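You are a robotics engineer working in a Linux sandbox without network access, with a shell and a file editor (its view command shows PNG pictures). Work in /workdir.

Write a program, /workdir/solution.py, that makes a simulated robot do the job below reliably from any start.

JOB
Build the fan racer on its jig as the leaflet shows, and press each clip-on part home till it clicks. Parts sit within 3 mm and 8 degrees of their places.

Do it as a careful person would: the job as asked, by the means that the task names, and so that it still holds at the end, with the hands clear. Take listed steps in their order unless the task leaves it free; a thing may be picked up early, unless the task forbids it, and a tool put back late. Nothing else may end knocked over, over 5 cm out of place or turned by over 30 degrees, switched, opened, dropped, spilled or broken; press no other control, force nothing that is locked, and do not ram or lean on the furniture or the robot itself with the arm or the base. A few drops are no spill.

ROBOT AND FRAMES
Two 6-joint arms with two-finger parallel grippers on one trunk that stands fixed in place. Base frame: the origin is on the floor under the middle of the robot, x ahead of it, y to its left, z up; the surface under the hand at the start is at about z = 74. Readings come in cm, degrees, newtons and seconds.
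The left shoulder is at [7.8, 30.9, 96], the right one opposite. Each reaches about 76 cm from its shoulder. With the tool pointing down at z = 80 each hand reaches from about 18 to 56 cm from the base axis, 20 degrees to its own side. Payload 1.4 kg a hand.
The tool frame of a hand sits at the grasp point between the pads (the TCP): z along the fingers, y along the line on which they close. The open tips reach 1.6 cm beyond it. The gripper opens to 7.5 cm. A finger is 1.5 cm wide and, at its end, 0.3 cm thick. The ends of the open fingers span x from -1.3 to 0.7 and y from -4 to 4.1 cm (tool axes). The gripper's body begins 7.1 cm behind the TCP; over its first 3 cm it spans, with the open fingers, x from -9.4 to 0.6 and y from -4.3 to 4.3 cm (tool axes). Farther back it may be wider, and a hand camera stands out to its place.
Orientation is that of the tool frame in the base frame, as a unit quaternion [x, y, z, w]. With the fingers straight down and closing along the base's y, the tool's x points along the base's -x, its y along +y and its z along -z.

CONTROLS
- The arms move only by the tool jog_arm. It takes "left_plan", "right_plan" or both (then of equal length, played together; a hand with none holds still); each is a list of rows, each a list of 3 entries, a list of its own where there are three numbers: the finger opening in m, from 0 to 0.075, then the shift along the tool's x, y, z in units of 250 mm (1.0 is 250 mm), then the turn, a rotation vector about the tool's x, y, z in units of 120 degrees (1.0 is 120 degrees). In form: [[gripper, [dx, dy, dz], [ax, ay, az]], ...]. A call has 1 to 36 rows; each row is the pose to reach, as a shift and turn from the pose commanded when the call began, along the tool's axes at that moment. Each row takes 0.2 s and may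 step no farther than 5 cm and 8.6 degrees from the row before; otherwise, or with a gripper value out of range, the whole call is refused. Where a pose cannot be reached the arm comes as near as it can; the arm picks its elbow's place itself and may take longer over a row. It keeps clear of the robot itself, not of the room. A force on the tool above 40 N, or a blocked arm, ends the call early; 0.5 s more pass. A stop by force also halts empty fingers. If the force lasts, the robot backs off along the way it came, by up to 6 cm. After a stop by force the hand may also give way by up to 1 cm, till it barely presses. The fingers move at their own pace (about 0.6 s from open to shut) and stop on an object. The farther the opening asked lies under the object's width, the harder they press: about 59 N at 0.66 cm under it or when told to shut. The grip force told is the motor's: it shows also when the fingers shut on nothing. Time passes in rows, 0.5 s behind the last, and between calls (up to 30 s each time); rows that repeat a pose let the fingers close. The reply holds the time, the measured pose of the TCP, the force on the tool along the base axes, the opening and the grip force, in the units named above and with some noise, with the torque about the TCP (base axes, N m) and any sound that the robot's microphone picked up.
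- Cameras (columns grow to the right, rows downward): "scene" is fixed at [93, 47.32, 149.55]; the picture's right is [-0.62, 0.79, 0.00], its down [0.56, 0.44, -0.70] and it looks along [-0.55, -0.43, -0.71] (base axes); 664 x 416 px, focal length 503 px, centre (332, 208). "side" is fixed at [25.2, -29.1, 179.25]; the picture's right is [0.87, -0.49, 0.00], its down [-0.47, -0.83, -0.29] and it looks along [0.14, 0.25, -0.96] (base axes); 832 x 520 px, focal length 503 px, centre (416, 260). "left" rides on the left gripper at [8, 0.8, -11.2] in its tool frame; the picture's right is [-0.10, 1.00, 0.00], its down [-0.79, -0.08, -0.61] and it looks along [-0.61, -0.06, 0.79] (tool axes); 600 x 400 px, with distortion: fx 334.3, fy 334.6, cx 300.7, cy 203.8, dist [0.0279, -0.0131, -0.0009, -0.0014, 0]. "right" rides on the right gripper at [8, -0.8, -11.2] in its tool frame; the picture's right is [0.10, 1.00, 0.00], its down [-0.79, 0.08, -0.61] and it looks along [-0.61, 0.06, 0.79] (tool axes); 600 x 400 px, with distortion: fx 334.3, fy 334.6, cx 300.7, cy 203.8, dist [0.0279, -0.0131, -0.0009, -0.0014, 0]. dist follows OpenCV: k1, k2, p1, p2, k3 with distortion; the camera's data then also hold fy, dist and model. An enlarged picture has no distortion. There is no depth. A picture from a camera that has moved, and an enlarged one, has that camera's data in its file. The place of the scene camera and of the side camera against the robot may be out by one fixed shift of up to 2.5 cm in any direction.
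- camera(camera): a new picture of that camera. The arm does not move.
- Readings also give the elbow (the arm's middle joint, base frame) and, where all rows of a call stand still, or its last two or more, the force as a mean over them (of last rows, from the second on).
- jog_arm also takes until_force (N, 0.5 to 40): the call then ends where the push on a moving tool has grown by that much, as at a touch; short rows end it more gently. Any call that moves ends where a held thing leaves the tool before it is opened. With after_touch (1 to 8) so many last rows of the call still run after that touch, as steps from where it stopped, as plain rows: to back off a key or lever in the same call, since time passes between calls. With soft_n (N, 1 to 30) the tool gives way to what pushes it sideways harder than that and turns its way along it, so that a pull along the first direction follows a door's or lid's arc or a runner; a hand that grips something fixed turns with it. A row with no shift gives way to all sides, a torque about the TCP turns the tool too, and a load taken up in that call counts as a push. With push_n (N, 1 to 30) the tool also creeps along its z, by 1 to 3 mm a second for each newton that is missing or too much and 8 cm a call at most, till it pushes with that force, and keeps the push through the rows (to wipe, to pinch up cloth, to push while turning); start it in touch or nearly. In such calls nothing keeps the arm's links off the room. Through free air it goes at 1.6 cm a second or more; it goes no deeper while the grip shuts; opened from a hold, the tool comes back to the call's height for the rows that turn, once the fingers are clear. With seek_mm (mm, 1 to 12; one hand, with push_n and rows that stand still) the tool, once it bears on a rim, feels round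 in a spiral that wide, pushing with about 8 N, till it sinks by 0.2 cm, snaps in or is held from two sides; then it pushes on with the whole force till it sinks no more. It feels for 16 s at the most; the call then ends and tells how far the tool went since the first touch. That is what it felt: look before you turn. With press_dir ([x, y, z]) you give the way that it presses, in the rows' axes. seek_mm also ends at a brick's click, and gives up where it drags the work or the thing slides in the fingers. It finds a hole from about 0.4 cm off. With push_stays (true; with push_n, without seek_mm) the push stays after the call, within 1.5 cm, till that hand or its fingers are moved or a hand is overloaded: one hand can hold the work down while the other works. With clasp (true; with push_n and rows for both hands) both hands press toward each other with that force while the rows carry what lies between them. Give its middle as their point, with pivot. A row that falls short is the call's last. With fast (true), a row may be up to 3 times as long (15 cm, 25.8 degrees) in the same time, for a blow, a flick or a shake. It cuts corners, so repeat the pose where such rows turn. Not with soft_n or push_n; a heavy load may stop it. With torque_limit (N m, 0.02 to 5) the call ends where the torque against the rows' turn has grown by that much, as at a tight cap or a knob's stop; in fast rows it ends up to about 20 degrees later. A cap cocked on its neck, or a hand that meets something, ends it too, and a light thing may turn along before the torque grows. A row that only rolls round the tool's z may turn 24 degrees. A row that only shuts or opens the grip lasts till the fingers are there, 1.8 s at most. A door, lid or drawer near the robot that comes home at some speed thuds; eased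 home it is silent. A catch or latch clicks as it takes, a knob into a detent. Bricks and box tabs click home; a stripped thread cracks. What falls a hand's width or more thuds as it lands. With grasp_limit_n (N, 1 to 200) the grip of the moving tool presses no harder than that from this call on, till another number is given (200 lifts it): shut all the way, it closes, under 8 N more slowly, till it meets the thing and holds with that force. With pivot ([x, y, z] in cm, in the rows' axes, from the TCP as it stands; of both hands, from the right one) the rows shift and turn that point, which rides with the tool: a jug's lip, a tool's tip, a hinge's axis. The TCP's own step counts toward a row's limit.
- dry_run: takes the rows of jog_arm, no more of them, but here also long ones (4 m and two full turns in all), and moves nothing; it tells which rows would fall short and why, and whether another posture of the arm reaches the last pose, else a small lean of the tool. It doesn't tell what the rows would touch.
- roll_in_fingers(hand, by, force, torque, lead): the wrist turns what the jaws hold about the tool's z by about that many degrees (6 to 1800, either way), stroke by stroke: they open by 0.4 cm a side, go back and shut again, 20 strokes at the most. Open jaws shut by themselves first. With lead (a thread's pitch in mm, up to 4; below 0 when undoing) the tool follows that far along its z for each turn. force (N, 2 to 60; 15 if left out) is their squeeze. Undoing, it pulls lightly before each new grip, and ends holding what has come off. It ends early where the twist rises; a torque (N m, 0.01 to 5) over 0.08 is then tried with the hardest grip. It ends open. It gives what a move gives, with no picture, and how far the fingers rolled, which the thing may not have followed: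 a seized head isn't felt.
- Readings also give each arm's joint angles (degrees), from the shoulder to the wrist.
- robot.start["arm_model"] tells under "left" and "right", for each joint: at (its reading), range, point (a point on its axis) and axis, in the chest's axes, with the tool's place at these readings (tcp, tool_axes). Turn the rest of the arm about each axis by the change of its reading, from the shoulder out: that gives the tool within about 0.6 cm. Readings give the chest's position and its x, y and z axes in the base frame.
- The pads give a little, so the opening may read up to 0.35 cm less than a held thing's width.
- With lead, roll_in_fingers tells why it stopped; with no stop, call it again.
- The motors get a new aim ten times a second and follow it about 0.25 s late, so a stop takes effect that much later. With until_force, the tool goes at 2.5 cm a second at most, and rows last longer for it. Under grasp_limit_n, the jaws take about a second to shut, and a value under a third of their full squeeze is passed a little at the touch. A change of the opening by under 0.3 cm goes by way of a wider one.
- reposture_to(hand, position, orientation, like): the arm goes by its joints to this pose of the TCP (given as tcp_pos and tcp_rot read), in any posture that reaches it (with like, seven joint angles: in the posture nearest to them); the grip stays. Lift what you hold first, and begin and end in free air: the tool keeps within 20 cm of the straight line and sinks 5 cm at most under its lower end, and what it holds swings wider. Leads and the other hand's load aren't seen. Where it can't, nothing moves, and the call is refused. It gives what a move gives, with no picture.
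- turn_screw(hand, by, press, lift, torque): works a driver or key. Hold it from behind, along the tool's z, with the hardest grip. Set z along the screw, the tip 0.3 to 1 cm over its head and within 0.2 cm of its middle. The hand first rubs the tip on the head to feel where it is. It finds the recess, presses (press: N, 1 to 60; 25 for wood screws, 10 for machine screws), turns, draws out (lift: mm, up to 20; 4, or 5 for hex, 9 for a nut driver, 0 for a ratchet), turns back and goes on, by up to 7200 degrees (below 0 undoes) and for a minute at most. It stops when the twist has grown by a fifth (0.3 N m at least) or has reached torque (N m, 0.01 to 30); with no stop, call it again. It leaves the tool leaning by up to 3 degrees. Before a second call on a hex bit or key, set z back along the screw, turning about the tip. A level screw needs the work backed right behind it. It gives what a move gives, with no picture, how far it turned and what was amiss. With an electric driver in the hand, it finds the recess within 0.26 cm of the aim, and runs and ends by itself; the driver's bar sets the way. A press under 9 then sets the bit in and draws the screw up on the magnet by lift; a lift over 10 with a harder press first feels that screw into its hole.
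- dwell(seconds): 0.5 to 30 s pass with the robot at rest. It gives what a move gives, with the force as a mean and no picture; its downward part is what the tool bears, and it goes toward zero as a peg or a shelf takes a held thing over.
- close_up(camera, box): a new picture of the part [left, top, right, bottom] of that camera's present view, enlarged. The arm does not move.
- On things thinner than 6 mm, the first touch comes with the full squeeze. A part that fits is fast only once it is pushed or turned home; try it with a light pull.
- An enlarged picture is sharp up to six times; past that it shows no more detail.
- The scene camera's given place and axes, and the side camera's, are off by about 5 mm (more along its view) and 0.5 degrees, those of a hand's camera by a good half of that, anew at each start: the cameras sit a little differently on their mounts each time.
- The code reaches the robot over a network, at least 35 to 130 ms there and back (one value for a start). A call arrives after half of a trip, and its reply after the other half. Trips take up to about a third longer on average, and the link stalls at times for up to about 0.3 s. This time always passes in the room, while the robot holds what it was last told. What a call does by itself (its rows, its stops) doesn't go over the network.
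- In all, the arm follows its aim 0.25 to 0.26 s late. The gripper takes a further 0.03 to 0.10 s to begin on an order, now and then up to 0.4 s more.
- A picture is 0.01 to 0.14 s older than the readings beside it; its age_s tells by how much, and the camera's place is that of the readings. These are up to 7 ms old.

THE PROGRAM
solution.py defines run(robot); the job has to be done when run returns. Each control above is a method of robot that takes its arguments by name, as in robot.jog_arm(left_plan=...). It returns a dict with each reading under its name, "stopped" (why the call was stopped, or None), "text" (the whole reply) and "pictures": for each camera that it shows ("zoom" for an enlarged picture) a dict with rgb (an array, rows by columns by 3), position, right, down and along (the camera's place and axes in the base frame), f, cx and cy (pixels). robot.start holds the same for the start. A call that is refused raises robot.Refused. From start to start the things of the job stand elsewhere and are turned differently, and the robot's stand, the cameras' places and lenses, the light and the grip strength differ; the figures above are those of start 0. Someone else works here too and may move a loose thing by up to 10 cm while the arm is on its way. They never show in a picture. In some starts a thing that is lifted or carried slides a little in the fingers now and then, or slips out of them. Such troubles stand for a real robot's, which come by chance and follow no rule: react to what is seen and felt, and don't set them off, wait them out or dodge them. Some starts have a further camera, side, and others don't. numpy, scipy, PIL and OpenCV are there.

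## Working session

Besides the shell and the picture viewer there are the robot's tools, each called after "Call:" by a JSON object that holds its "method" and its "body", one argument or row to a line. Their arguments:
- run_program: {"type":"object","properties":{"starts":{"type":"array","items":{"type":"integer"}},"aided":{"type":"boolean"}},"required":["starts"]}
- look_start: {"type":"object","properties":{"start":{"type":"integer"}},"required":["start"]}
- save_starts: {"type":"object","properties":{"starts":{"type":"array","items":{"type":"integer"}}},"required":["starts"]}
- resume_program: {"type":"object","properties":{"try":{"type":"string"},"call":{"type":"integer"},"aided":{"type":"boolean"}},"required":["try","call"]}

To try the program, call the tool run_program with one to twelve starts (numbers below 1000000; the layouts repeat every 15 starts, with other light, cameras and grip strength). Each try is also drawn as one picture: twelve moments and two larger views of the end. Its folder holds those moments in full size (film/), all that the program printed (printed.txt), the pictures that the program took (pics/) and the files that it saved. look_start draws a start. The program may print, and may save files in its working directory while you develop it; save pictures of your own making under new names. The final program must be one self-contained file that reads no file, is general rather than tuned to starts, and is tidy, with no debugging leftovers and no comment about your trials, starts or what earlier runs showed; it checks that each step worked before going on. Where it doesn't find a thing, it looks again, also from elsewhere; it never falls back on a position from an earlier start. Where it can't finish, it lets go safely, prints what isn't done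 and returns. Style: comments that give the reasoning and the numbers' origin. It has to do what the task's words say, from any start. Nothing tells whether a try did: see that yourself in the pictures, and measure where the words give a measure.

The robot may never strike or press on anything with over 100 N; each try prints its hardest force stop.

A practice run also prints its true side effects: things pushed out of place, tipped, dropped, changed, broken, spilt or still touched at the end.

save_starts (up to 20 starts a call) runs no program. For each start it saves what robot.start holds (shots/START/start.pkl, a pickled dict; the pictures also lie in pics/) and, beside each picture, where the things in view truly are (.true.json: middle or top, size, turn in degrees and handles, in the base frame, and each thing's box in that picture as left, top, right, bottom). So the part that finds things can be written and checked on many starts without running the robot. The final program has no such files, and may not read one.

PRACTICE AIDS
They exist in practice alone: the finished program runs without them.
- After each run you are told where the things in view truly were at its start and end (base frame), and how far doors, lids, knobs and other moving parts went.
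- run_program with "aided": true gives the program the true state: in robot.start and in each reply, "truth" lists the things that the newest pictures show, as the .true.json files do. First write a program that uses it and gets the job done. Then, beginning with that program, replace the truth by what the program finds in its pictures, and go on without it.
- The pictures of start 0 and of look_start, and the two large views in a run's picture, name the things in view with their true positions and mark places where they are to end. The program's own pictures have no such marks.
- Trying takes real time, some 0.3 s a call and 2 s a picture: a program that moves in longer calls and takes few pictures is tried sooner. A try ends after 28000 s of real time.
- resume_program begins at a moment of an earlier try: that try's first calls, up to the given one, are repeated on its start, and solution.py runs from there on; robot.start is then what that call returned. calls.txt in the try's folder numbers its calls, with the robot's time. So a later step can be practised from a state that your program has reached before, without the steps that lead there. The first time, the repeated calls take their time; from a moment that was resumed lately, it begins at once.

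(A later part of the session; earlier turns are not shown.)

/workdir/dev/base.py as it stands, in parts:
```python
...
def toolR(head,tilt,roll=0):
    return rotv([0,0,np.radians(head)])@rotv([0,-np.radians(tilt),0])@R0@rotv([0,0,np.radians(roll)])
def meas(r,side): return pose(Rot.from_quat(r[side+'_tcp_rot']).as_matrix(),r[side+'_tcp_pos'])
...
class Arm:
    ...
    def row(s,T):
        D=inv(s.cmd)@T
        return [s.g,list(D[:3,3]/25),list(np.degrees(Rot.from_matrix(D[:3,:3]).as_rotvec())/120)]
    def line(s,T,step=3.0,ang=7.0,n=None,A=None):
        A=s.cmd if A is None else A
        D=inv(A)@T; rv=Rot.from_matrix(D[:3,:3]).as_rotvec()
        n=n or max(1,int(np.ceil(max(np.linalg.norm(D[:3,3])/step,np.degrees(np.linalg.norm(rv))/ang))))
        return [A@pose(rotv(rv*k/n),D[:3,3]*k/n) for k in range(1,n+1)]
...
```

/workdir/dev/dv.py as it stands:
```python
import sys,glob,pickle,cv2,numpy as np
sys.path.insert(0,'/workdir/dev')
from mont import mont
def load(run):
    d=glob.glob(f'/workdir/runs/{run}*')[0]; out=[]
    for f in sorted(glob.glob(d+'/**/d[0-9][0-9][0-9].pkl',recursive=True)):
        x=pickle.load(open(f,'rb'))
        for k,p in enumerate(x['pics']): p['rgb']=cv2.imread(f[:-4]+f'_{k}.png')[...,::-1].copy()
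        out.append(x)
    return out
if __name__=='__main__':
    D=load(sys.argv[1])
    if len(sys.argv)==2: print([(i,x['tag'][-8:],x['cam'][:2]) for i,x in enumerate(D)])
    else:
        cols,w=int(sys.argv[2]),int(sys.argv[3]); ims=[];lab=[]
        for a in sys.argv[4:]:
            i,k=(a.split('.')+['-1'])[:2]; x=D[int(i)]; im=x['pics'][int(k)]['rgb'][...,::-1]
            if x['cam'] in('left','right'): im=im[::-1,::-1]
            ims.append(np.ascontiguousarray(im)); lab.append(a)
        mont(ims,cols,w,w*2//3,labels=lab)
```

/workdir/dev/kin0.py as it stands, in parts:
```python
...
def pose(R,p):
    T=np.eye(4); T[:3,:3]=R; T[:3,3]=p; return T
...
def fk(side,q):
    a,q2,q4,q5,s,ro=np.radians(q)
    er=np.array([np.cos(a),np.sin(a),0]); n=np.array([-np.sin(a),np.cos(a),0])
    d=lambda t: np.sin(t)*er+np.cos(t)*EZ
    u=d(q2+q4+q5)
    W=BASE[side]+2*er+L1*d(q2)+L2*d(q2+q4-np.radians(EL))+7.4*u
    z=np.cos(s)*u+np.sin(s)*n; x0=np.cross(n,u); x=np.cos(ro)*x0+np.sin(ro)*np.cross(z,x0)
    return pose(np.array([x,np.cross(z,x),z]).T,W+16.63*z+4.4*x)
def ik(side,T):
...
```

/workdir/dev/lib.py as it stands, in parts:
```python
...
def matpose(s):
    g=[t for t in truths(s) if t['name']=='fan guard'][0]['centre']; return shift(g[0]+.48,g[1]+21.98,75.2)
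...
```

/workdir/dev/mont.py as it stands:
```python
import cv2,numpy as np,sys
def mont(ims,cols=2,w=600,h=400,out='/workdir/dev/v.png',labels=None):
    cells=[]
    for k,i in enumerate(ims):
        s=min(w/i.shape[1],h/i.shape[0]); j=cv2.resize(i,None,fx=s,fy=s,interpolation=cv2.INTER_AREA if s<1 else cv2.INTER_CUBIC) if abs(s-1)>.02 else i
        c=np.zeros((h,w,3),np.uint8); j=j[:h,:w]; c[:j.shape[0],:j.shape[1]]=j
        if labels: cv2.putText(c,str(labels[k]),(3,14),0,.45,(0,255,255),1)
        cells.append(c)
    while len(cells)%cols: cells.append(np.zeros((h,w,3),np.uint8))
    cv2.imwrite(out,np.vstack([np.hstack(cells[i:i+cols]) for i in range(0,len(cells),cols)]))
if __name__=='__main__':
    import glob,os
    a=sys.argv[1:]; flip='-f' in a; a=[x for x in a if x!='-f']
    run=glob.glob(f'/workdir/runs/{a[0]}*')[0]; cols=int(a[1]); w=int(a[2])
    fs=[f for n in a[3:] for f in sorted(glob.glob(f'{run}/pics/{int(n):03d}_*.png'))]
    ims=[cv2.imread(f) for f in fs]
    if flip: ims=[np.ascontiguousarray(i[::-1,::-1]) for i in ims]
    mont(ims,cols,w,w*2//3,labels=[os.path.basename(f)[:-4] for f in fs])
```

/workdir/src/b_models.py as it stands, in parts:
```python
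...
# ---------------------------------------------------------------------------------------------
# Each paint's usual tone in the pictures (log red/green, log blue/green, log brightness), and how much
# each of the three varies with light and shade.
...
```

View /workdir/dev/v.png

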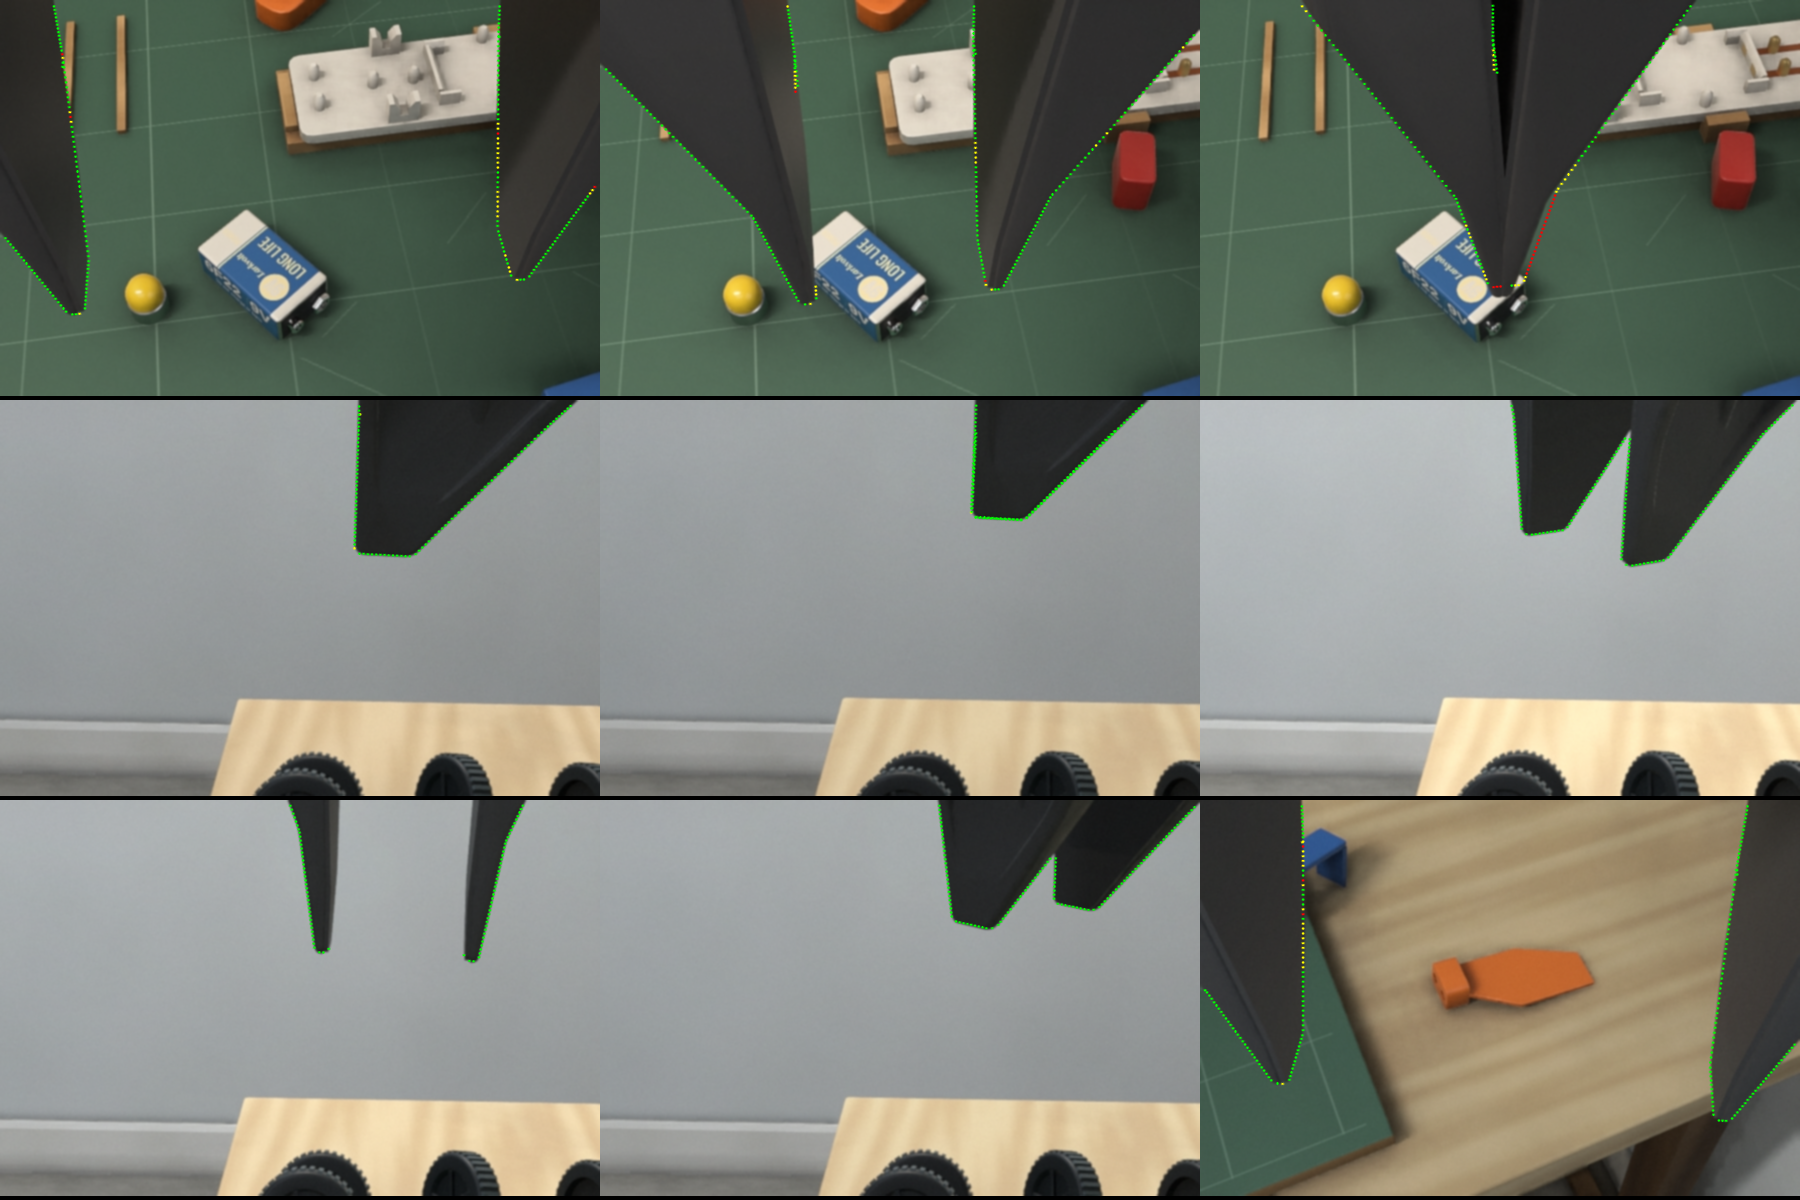

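```bash
cd /workdir
cat > dev/e2.py <<'E'
def run(robot):
    A={s:Arm(robot,s) for s in ('left','right')}
    log=[]
    def both(Q,hold=0,tag='',n=1):
        kw={}
        for s,a in A.items():
            Ts=[fk(s,q[s]) for q in Q]+[fk(s,Q[-1][s])]*hold
            kw[s+'_plan']=[a.row(T) for T in Ts]; a.cmd=Ts[-1]
        r=robot.jog_arm(**kw); r.pop('pictures',None); log.append((tag,Q[-1],r)); return r
    def dw(t,Q,tag):
        r=robot.dwell(seconds=t); r.pop('pictures',None); log.append((tag,Q,r))
    for k,(x,y,z,tilt) in enumerate(((55,12,88,28),(38,22,88,0))):
        q0={}
        for s,sg in (('left',1),('right',-1)):
            T=pose(toolR(0,tilt),[x,sg*y,z]); 
            r=robot.reposture_to(hand=s,position=list(T[:3,3]),orientation=list(Rot.from_matrix(T[:3,:3]).as_quat())); A[s].cmd=T; q0[s]=ik(s,T)
            print(r['time'],np.round(ik(s,meas(r,s))-q0[s],2),np.round(meas(r,s)[:3,3]-T[:3,3],2))
            if k==0 and s=='left': print(r['text'])
        dw(1,q0,'rest%d'%k)
        sgn=np.array([1,1,-1,1,1,1.])
        for d in list(np.arange(.25,2.1,.25))+list(np.arange(1.75,-2.1,-.25))+list(np.arange(-1.75,.1,.25)):
            Q={s:q0[s]+d*sgn for s in A}; both([Q],0,'tri%d'%k)
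        for t in (.5,.5,1,3): dw(t,Q,'creep%d'%k)
        for d in (2,0,-2,0):
            Q={s:q0[s]+d*sgn for s in A}; both([Q],0,'big%d'%k)
            for t in (.5,1): dw(t,Q,'big%d'%k)
        for amp in (1.2,-1.2):
            Qs=[{s:q0[s]+amp*(1-i/12)*(-1)**(i//2)*sgn for s in A} for i in range(13)]; both(Qs,0,'dith%d'%k); dw(1,q0,'dith%d'%k)
    pickle.dump(log,open('log.pkl','wb'))
    t=time.time(); p=robot.close_up(camera='left',box=[0,0,600,400])['pictures']['zoom']; print(time.time()-t,p['rgb'].shape,p['f'],p['cx'],p['cy'],list(p))
    t=time.time(); p=robot.close_up(camera='left',box=[150,50,450,350])['pictures']['zoom']; print(time.time()-t,p['rgb'].shape,p['f'],p['cx'],p['cy'])
    t=time.time(); p=robot.camera(camera='left')['pictures']['left']; print(time.time()-t,p['rgb'].shape,p['f'],p['cx'],p['cy'])
    t=time.time(); p=robot.close_up(camera='scene',box=[0,0,332,208])['pictures']['zoom']; print(time.time()-t,p['rgb'].shape,p['f'],p['cx'],p['cy'])
E
cat dev/kin0.py dev/base.py dev/e2.py > solution.py
```

```text
(no output)
```

Call:
{"method": "run_program", "body": {
  "starts": [0,1,2]
}}

```text
start 0: the program ran to its end; ended at 126 s after 114 calls; force stops 0; side effects: none; picture: runs/009_start0/film.png
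truly, at the start (base frame, cm): racer wheel set middle [35.4, 36.5, 76.6], turned 177.0 degrees; racer wheel set middle [43.2, 37.4, 76.6], turned 122.0 degrees; racer battery middle [46.4, 15.6, 76.0], turned -143.0 degrees; racer motor middle [60.5, -30.8, 76.6], turned -180.0 degrees; axle keeper middle [39.1, 5.2, 75.9], turned -171.0 degrees; axle keeper middle [36.0, 27.9, 75.9], turned 4.0 degrees; bumper middle [63.0, 11.9, 76.2], turned 43.0 degrees; marker lamp middle [47.9, 0.7, 76.1], turned 125.0 degrees; marker lamp middle [46.2, 20.2, 76.1], turned -173.0 degrees; battery strap middle [35.7, 17.7, 76.3], turned -119.0 degrees; power jumper middle [49.7, 4.2, 76.2], turned -106.0 degrees; motor pylon middle [69.1, -25.8, 76.0], turned 158.0 degrees; motor clamp middle [49.6, -37.7, 76.1], turned 34.0 degrees; pink propeller middle [51.2, -30.0, 76.7], turned -90.0 degrees; fan guard middle [50.0, -22.0, 79.4], turned -90.0 degrees; tail fin middle [40.3, -45.3, 74.5], turned 179.0 degrees
truly, at the end (base frame, cm): racer wheel set middle [35.4, 36.5, 76.6], turned 177.0 degrees; racer wheel set middle [43.2, 37.4, 76.6], turned 122.0 degrees; racer battery middle [46.4, 15.6, 76.0], turned -143.0 degrees; racer motor middle [60.5, -30.8, 76.6], turned -180.0 degrees; axle keeper middle [39.1, 5.2, 75.9], turned -171.0 degrees; axle keeper middle [36.0, 27.9, 75.9], turned 4.0 degrees; bumper middle [63.0, 11.9, 76.2], turned 43.0 degrees; marker lamp middle [47.9, 0.7, 76.1], turned 125.0 degrees; marker lamp middle [46.2, 20.2, 76.1], turned -173.0 degrees; battery strap middle [35.7, 17.7, 76.3], turned -119.0 degrees; power jumper middle [49.7, 4.2, 76.2], turned -106.0 degrees; motor pylon middle [69.1, -25.8, 76.0], turned 158.0 degrees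; motor clamp middle [49.6, -37.7, 76.1], turned 34.0 degrees; pink propeller middle [51.2, -30.0, 76.7], turned -90.0 degrees; fan guard middle [50.0, -22.0, 79.4], turned -90.0 degrees; tail fin middle [40.3, -45.3, 74.5], turned 179.0 degrees
1.4 [-0.63 -0.58 -0.09  0.24 -0.48  0.24] [-0.23 -0.66  0.52]
time: 1.4
left_tcp_pos: [54.77, 11.34, 88.52]
left_tcp_rot: [0.008, 0.97, -0.006, 0.244]
left_wrist_force: [-5.9, 1.6, -0.3]
left_torque: [-0.07, -0.02, -0.08]
left_width: 7.49
left_grasp_force: 0.1
left_joint angles: [22.4, 43.3, 0.0, 68.1, 41.9, 99.6, 19.2]
left_elbow: [24.63, 22.31, 115.2]
right_tcp_pos: [33.52, -21.12, 97.41]
right_tcp_rot: [0.001, 1.0, 0.005, 0.004]
right_wrist_force: [0.0, -0.1, -0.8]
right_torque: [0.0, 0.04, -0.02]
right_width: 7.49
right_grasp_force: 0.0
right_joint angles: [15.3, 12.3, 0.0, 92.2, 74.9, 89.5, 15.4]
right_elbow: [13.4, -28.01, 121.8]
chest position: [-0.0, -0.03, 96.0]
chest axes: [[1.0, -0.0002, 0.0], [0.0002, 1.0, 0.0], [0.0, 0.0, 1.0]]
2.6 [-0.24 -0.29  0.49 -0.05  0.29 -0.16] [-0.11 -0.2  -0.02]
64.0 [-0.09  0.72 -0.67  0.06  0.45 -0.2 ] [ 0.26  0.01 -0.16]
65.2 [ 0.03  0.74 -0.47  0.26 -0.24  0.38] [ 0.06 -0.01 -0.22]
1.6524357795715332 (396, 600, 3) 333.8 299.4 201.2 ['position', 'right', 'down', 'along', 'f', 'cx', 'cy', 'age_s', 'rgb']
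0.763357400894165 (396, 600, 3) 443.6 300.5 202.6
0.6980547904968262 (400, 600, 3) 334.3 300.7 203.8
0.5919897556304932 (416, 664, 3) 1005.4 664.0 416.0

start 1: the program ran to its end; ended at 121 s after 114 calls; force stops 0; side effects: none; picture: runs/009_start1/film.png
truly, at the start (base frame, cm): racer wheel set middle [37.9, 36.6, 75.9], turned 161.0 degrees; racer wheel set middle [34.7, 22.1, 77.1], turned 153.0 degrees; racer battery middle [32.4, -26.0, 76.0], turned 73.0 degrees; racer motor middle [55.5, -35.8, 76.6], turned -180.0 degrees; axle keeper middle [57.1, 3.3, 75.9], turned -67.0 degrees; axle keeper middle [28.4, 13.3, 75.5], turned -147.0 degrees; bumper middle [42.7, 1.5, 76.2], turned 173.0 degrees; marker lamp middle [59.3, 26.4, 76.1], turned 23.0 degrees; marker lamp middle [32.7, -9.3, 76.1], turned -40.0 degrees; battery strap middle [34.8, -31.9, 76.3], turned 61.0 degrees; power jumper middle [59.9, -21.5, 76.2], turned 170.0 degrees; motor pylon middle [45.2, -44.0, 76.6], turned 49.0 degrees; motor clamp middle [51.2, -21.5, 76.7], turned -121.0 degrees; pink propeller middle [46.2, -35.0, 76.7], turned -90.0 degrees; fan guard middle [45.0, -27.0, 79.4], turned -90.0 degrees; tail fin middle [44.1, -16.7, 78.9], turned 106.0 degrees
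truly, at the end (base frame, cm): racer wheel set middle [37.9, 36.6, 75.9], turned 161.0 degrees; racer wheel set middle [34.7, 22.1, 77.1], turned 153.0 degrees; racer battery middle [32.4, -26.0, 76.0], turned 73.0 degrees; racer motor middle [55.5, -35.8, 76.6], turned -180.0 degrees; axle keeper middle [57.1, 3.3, 75.9], turned -67.0 degrees; axle keeper middle [28.4, 13.3, 75.5], turned -147.0 degrees; bumper middle [42.7, 1.5, 76.2], turned 173.0 degrees; marker lamp middle [59.3, 26.4, 76.1], turned 23.0 degrees; marker lamp middle [32.7, -9.3, 76.1], turned -40.0 degrees; battery strap middle [34.8, -31.9, 76.3], turned 61.0 degrees; power jumper middle [59.9, -21.5, 76.2], turned 170.0 degrees; motor pylon middle [45.2, -44.0, 76.6], turned 49.0 degrees; motor clamp middle [51.2, -21.5, 76.7], turned -121.0 degrees; pink propeller middle [46.2, -35.0, 76.7], turned -90.0 degrees; fan guard middle [45.0, -27.0, 79.4], turned -90.0 degrees; tail fin middle [44.1, -16.7, 78.9], turned 106.0 degrees
1.1 [ 0.55  0.1   0.65 -0.06 -0.87 -0.18] [-0.19  0.33 -0.46]
time: 1.1
left_tcp_pos: [54.81, 12.33, 87.54]
left_tcp_rot: [-0.004, 0.972, -0.004, 0.234]
left_wrist_force: [-3.1, 1.6, -0.6]
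left_torque: [0.01, 0.04, 0.02]
left_width: 7.51
left_grasp_force: 0.2
left_joint angles: [21.2, 43.9, 0.0, 69.0, 41.5, 99.2, 19.6]
left_elbow: [24.89, 22.61, 115.0]
right_tcp_pos: [34.46, -28.64, 97.45]
right_tcp_rot: [0.0, 1.0, 0.004, 0.001]
right_wrist_force: [-1.4, 0.6, -1.0]
right_torque: [0.0, 0.02, 0.01]
right_width: 7.51
right_grasp_force: 0.0
right_joint angles: [2.1, 12.2, 0.0, 92.2, 75.4, 89.5, 2.1]
right_elbow: [13.6, -29.72, 121.81]
chest position: [-0.01, -0.01, 96.01]
chest axes: [[1.0, 0.0, 0.0], [0.0, 1.0, 0.0001], [0.0, -0.0001, 1.0]]
2.2 [-0.02 -0.5   0.87  0.36  0.41 -0.45] [-0.49 -0.12 -0.1 ]
61.8 [-0.09  0.62 -0.28  0.03  0.62 -0.44] [ 0.08  0.08 -0.25]
62.9 [-0.03  0.71 -0.6   0.21 -0.4   0.21] [ 0.17 -0.08 -0.17]
1.2085106372833252 (396, 600, 3) 333.8 299.4 201.2 ['position', 'right', 'down', 'along', 'f', 'cx', 'cy', 'age_s', 'rgb']
0.5983145236968994 (396, 600, 3) 443.6 300.5 202.6
0.6698415279388428 (400, 600, 3) 334.3 300.7 203.8
0.5535192489624023 (416, 664, 3) 1020.3 664.0 416.0

start 2: the program ran to its end; ended at 120 s after 114 calls; force stops 0; side effects: none; picture: runs/009_start2/film.png
truly, at the start (base frame, cm): racer wheel set middle [38.0, 39.9, 76.6], turned 179.0 degrees; racer wheel set middle [53.2, 38.2, 76.6], turned 127.0 degrees; racer battery middle [31.7, -19.3, 76.0], turned -121.0 degrees; racer motor middle [55.5, -30.8, 76.6], turned -180.0 degrees; axle keeper middle [38.8, 30.0, 75.9], turned -76.0 degrees; axle keeper middle [43.8, 32.2, 75.9], turned 29.0 degrees; bumper middle [27.5, 15.8, 75.0], turned -10.0 degrees; marker lamp middle [44.3, 37.9, 74.9], turned -167.0 degrees; marker lamp middle [31.1, 8.9, 76.1], turned -170.0 degrees; battery strap middle [43.1, 5.4, 76.3], turned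 155.0 degrees; power jumper middle [57.8, -4.3, 76.2], turned 67.0 degrees; motor pylon middle [58.9, 3.6, 77.2], turned 97.0 degrees; motor clamp middle [32.4, -1.4, 76.7], turned 43.0 degrees; pink propeller middle [46.2, -30.0, 76.7], turned -90.0 degrees; fan guard middle [45.0, -22.0, 79.4], turned -90.0 degrees; tail fin middle [60.1, -34.3, 78.9], turned -92.0 degrees
truly, at the end (base frame, cm): racer wheel set middle [38.0, 39.9, 76.6], turned 179.0 degrees; racer wheel set middle [53.2, 38.2, 76.6], turned 127.0 degrees; racer battery middle [31.7, -19.3, 76.0], turned -121.0 degrees; racer motor middle [55.5, -30.8, 76.6], turned -180.0 degrees; axle keeper middle [38.8, 30.0, 75.9], turned -76.0 degrees; axle keeper middle [43.8, 32.2, 75.9], turned 29.0 degrees; bumper middle [27.5, 15.8, 75.0], turned -10.0 degrees; marker lamp middle [44.3, 37.9, 74.9], turned -167.0 degrees; marker lamp middle [31.1, 8.9, 76.1], turned -170.0 degrees; battery strap middle [43.1, 5.4, 76.3], turned 155.0 degrees; power jumper middle [57.8, -4.3, 76.2], turned 67.0 degrees; motor pylon middle [58.9, 3.6, 77.2], turned 97.0 degrees; motor clamp middle [32.4, -1.4, 76.7], turned 43.0 degrees; pink propeller middle [46.2, -30.0, 76.7], turned -90.0 degrees; fan guard middle [45.0, -22.0, 79.4], turned -90.0 degrees; tail fin middle [60.1, -34.3, 78.9], turned -92.0 degrees
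1.1 [-0.21 -0.44  0.86  0.42 -0.46 -0.27] [-0.59 -0.13 -0.15]
time: 1.1
left_tcp_pos: [54.41, 11.87, 87.85]
left_tcp_rot: [0.001, 0.972, -0.002, 0.234]
left_wrist_force: [-0.6, -0.5, -0.2]
left_torque: [-0.03, 0.06, -0.01]
left_width: 7.49
left_grasp_force: 0.1
left_joint angles: [22.0, 43.5, 0.0, 68.9, 42.1, 99.6, 19.6]
left_elbow: [24.69, 22.4, 115.2]
right_tcp_pos: [30.68, -12.9, 99.54]
right_tcp_rot: [-0.002, 1.0, 0.003, -0.001]
right_wrist_force: [0.9, -1.5, 0.0]
right_torque: [0.01, 0.02, 0.0]
right_width: 7.49
right_grasp_force: 0.0
right_joint angles: [30.3, 14.3, 0.0, 85.0, 80.6, 89.6, 30.0]
right_elbow: [13.42, -25.71, 121.6]
chest position: [-0.01, 0.0, 95.99]
chest axes: [[1.0, 0.0, 0.0], [0.0, 1.0, 0.0], [0.0, 0.0, 1.0]]
2.2 [-0.03 -0.15  0.69  0.59  0.73  0.36] [-0.57  0.   -0.33]
60.7 [-0.05  0.47 -0.14 -0.25  0.34 -0.28] [ 0.13  0.02 -0.23]
61.8 [ 0.06  0.86 -0.57  0.11 -0.26  0.4 ] [ 0.15  0.02 -0.27]
1.2399797439575195 (396, 600, 3) 333.8 299.4 201.2 ['position', 'right', 'down', 'along', 'f', 'cx', 'cy', 'age_s', 'rgb']
0.5784046649932861 (396, 600, 3) 443.6 300.5 202.6
0.6218593120574951 (400, 600, 3) 334.3 300.7 203.8
0.49628329277038574 (416, 664, 3) 863.6 664.0 416.0
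```

```bash
cd /workdir; cat > dev/plot.py <<'E'
import cv2,numpy as np
def plot(series,w=300,h=220,title='',xl=None,yl=None):
    im=np.full((h,w,3),255,np.uint8)
    X=np.concatenate([s[0] for s in series]);Y=np.concatenate([s[1] for s in series])
    xl=xl or (X.min(),X.max()); yl=yl or (Y.min(),Y.max())
    f=lambda x,y:(int((x-xl[0])/(xl[1]-xl[0]+1e-9)*(w-10)+5),int(h-5-(y-yl[0])/(yl[1]-yl[0]+1e-9)*(h-10)))
    cv2.line(im,f(xl[0],0),f(xl[1],0),(200,200,200)); cv2.line(im,f(0,yl[0]),f(0,yl[1]),(200,200,200))
    cols=[(200,0,0),(0,140,0),(0,0,220),(160,0,160),(0,150,200),(100,100,0)]
    for k,(x,y) in enumerate(series):
        P=[f(a,b) for a,b in zip(x,y)]
        for a,b in zip(P[:-1],P[1:]): cv2.line(im,a,b,cols[k%6],1,cv2.LINE_AA)
    cv2.putText(im,f'{title} y[{yl[0]:.2f},{yl[1]:.2f}]',(4,12),0,.4,(0,0,0)); cv2.rectangle(im,(0,0),(w-1,h-1),(0,0,0))
    return im
E
cat > dev/t9.py <<'E'
exec(open('/workdir/dev/lib.py').read())
import kin0; from plot import plot
L=[pickle.load(open(f'runs/009_start{s}/log.pkl','rb')) for s in(0,1,2)]
rows=[]
def qm(r,s):
    a=r[s+'_joint angles']; return np.array([-a[0],a[1],a[3],a[4],a[5]-90,a[6]])
r=L[0][0][2]; print(qm(r,'left'),kin0.ik('left',meas(r,'left')),qm(r,'right'),kin0.ik('right',meas(r,'right')))
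for k in(0,1):
  for s in('left','right'):
    ims=[]
    for j in range(6):
        S=[]
        for log in L:
            e=[(q[s][j],kin0.ik(s,meas(r,s))[j]) for t,q,r in log if t in('rest%d'%k,'tri%d'%k)]; e=np.array(e); S.append((e[:,0]-e[0,0],e[:,1]-e[:,0]))
        ims.append(plot(S,title=f'{s} p{k} j{j}',yl=(-1.5,1.5)))
    rows.append(np.hstack(ims))
cv2.imwrite('dev/v.png',np.vstack(rows))
for t,q,r in L[0]:
    if t[:3] in('cre','big','dit') and t[-1]=='0': print(t,r['time'],(kin0.ik('left',meas(r,'left'))-q['left']).round(2),(meas(r,'left')[:3,3]-kin0.fk('left',q['left'])[:3,3]).round(2),r['left_wrist_force'])
E
python dev/t9.py
```

```text
[-21.9  43.3  68.   41.7   9.6  19.2] [-21.857  43.301  68.014  41.69    9.493 -19.1  ] [-21.5  43.5  68.5  41.5   9.7  19.2] [21.474 43.492 68.614 41.432 -9.56  19.103]
creep0 32.3 [-0.25 -0.76  0.45 -0.14 -0.51 -0.45] [-0.18 -0.37  0.42] [-2.5, 0.4, 0.0]
creep0 33.5 [-0.24 -0.75  0.43 -0.13 -0.52 -0.44] [-0.17 -0.36  0.42] [-3.1, 0.6, -0.6]
creep0 35.1 [-0.23 -0.73  0.37 -0.09 -0.52 -0.43] [-0.16 -0.36  0.43] [-3.4, 1.7, 0.2]
creep0 38.7 [-0.22 -0.71  0.34 -0.07 -0.5  -0.53] [-0.15 -0.35  0.43] [-1.8, 0.5, 0.2]
big0 39.5 [-0.32 -1.02  1.09 -0.62 -0.6  -0.62] [-0.24 -0.45  0.34] [-6.1, 1.7, -0.1]
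big0 40.6 [-0.18 -0.95  0.88 -0.55 -0.41 -0.42] [-0.13 -0.28  0.39] [-2.8, 1.3, 0.7]
big0 42.3 [-0.17 -0.93  0.84 -0.53 -0.42 -0.42] [-0.12 -0.28  0.39] [-3.2, 1.3, -0.1]
big0 43.2 [ 0.23  1.11 -0.99  0.7   0.16  0.31] [ 0.11  0.26 -0.5 ] [1.7, -0.8, 0.2]
big0 44.4 [ 0.22  1.09 -0.98  0.71  0.17  0.3 ] [ 0.1   0.25 -0.49] [2.2, -0.9, 0.4]
big0 46.0 [ 0.21  1.06 -0.94  0.69  0.17  0.3 ] [ 0.09  0.25 -0.49] [3.3, -0.6, 0.2]
big0 46.8 [ 0.12  1.16 -0.53  0.67  0.29  0.48] [-0.08  0.29 -0.8 ] [3.7, -2.5, 0.2]
big0 47.9 [ 0.12  1.26 -0.67  0.82  0.25  0.46] [-0.09  0.28 -0.83] [2.3, -1.3, -0.1]
big0 49.5 [ 0.1   1.25 -0.66  0.83  0.26  0.45] [-0.1   0.27 -0.82] [1.9, -1.1, 0.2]
big0 50.5 [-0.31 -0.75  1.19 -0.69 -0.32 -0.48] [-0.29 -0.32  0.07] [-3.9, 1.8, -0.7]
big0 51.6 [-0.29 -0.74  1.13 -0.65 -0.32 -0.46] [-0.28 -0.31  0.09] [-2.6, 0.5, -1.0]
big0 53.2 [-0.29 -0.84  1.3  -0.83 -0.29 -0.44] [-0.27 -0.3   0.1 ] [-2.5, 1.2, 0.6]
dith0 56.5 [-0.06  0.27  0.46 -0.12 -0.07 -0.13] [-0.22 -0.   -0.48] [0.0, -0.4, 0.6]
dith0 58.1 [-0.04  0.13  0.71 -0.35 -0.03 -0.09] [-0.21  0.03 -0.46] [-0.6, 0.1, 0.2]
dith0 61.3 [-0.02  0.4  -0.31  0.28 -0.   -0.05] [-0.03 -0.01 -0.21] [2.5, -1.3, 0.4]
dith0 62.9 [-0.02  0.4  -0.29  0.26 -0.   -0.05] [-0.03 -0.01 -0.22] [1.1, -0.5, 0.2]
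```

View /workdir/dev/v.png

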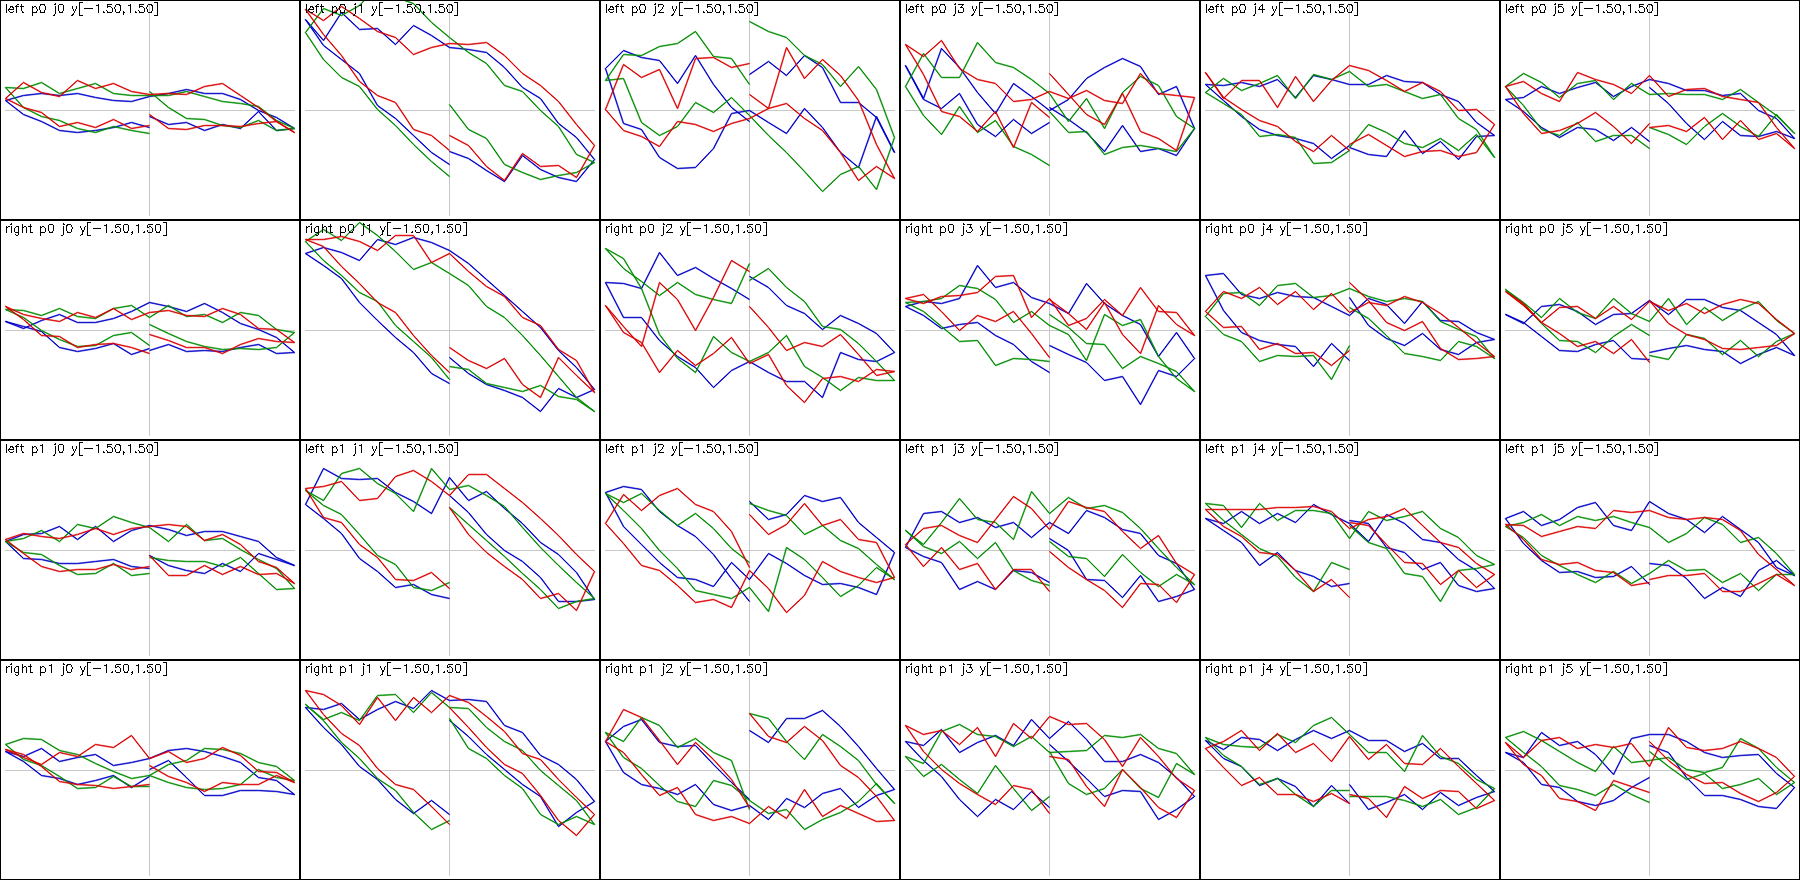

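```bash
cd /workdir; cat > dev/t10.py <<'E'
exec(open('/workdir/dev/lib.py').read())
import kin0
def jac(s,q):
    T=kin0.fk(s,q); return np.array([gap(kin0.fk(s,q+np.eye(6)[k]*.01),T)/rad(.01) for k in range(6)]).T
for st in (0,1,2):
  log=pickle.load(open(f'runs/009_start{st}/log.pkl','rb'))
  for s in('left','right'):
    X=[];Y=[]
    for t,q,r in log:
        qm=kin0.ik(s,meas(r,s)); J=jac(s,qm); J[3:]/=100
        X.append(rad(q[s]-qm)); Y.append(J.T@np.r_[r[s+'_torque'],r[s+'_wrist_force']])
    X=np.array(X);Y=np.array(Y)
    print(st,s,np.array([np.polyfit(X[:,j],Y[:,j],1)[0] for j in range(6)]).round(1),np.array([np.corrcoef(X[:,j],Y[:,j])[0,1] for j in range(6)]).round(2),Y.std(0).round(2),Y.mean(0).round(2))
E
python dev/t10.py; python - <<'E'
exec(open('/workdir/dev/lib.py').read())
print([tuple((matpose(s)[:2,3]+[4.5,0]).round()) for s in range(15)])
E
```

```text
0 left [-12.1  12.4 -58.3  55.8  -7.1   0.2] [-0.21  0.46 -0.74  0.71 -0.49  0.03] [0.23 0.35 0.8  0.62 0.1  0.04] [-0.02  0.07  0.09  0.05 -0.01 -0.  ]
0 right [-24.5  15.3 -64.6  50.3 -10.2  -9.5] [-0.37  0.55 -0.79  0.69 -0.56 -0.72] [0.26 0.36 0.83 0.64 0.12 0.07] [ 0.    0.1   0.09  0.03  0.   -0.01]
1 left [-15.3  15.  -52.2  46.6  -6.   -0.6] [-0.31  0.54 -0.76  0.68 -0.38 -0.08] [0.24 0.38 0.76 0.56 0.11 0.04] [-0.02  0.15  0.16  0.07 -0.01 -0.  ]
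1 right [-15.7  13.8 -53.3  52.5  -8.9  -7.9] [-0.28  0.48 -0.69  0.58 -0.63 -0.61] [0.2  0.39 0.8  0.6  0.09 0.06] [-0.01  0.05  0.   -0.03 -0.01 -0.  ]
2 left [-17.6  14.6 -45.1  44.1  -5.2  -1.2] [-0.32  0.51 -0.58  0.55 -0.41 -0.17] [0.23 0.37 0.79 0.59 0.1  0.04] [ 0.01  0.02 -0.03 -0.05 -0.   -0.01]
2 right [-17.4  11.4 -59.6  47.   -9.   -8.2] [-0.31  0.38 -0.69  0.56 -0.52 -0.71] [0.22 0.38 0.74 0.54 0.1  0.07] [ 0.    0.06  0.03 -0.   -0.   -0.  ]
[(np.float64(55.0), np.float64(-0.0)), (np.float64(50.0), np.float64(-5.0)), (np.float64(50.0), np.float64(-0.0)), (np.float64(60.0), np.float64(-0.0)), (np.float64(50.0), np.float64(-10.0)), (np.float64(55.0), np.float64(5.0)), (np.float64(50.0), np.float64(-10.0)), (np.float64(55.0), np.float64(-0.0)), (np.float64(50.0), np.float64(-0.0)), (np.float64(50.0), np.float64(-5.0)), (np.float64(55.0), np.float64(5.0)), (np.float64(60.0), np.float64(-10.0)), (np.float64(50.0), np.float64(5.0)), (np.float64(50.0), np.float64(-5.0)), (np.float64(55.0), np.float64(-5.0))]
```

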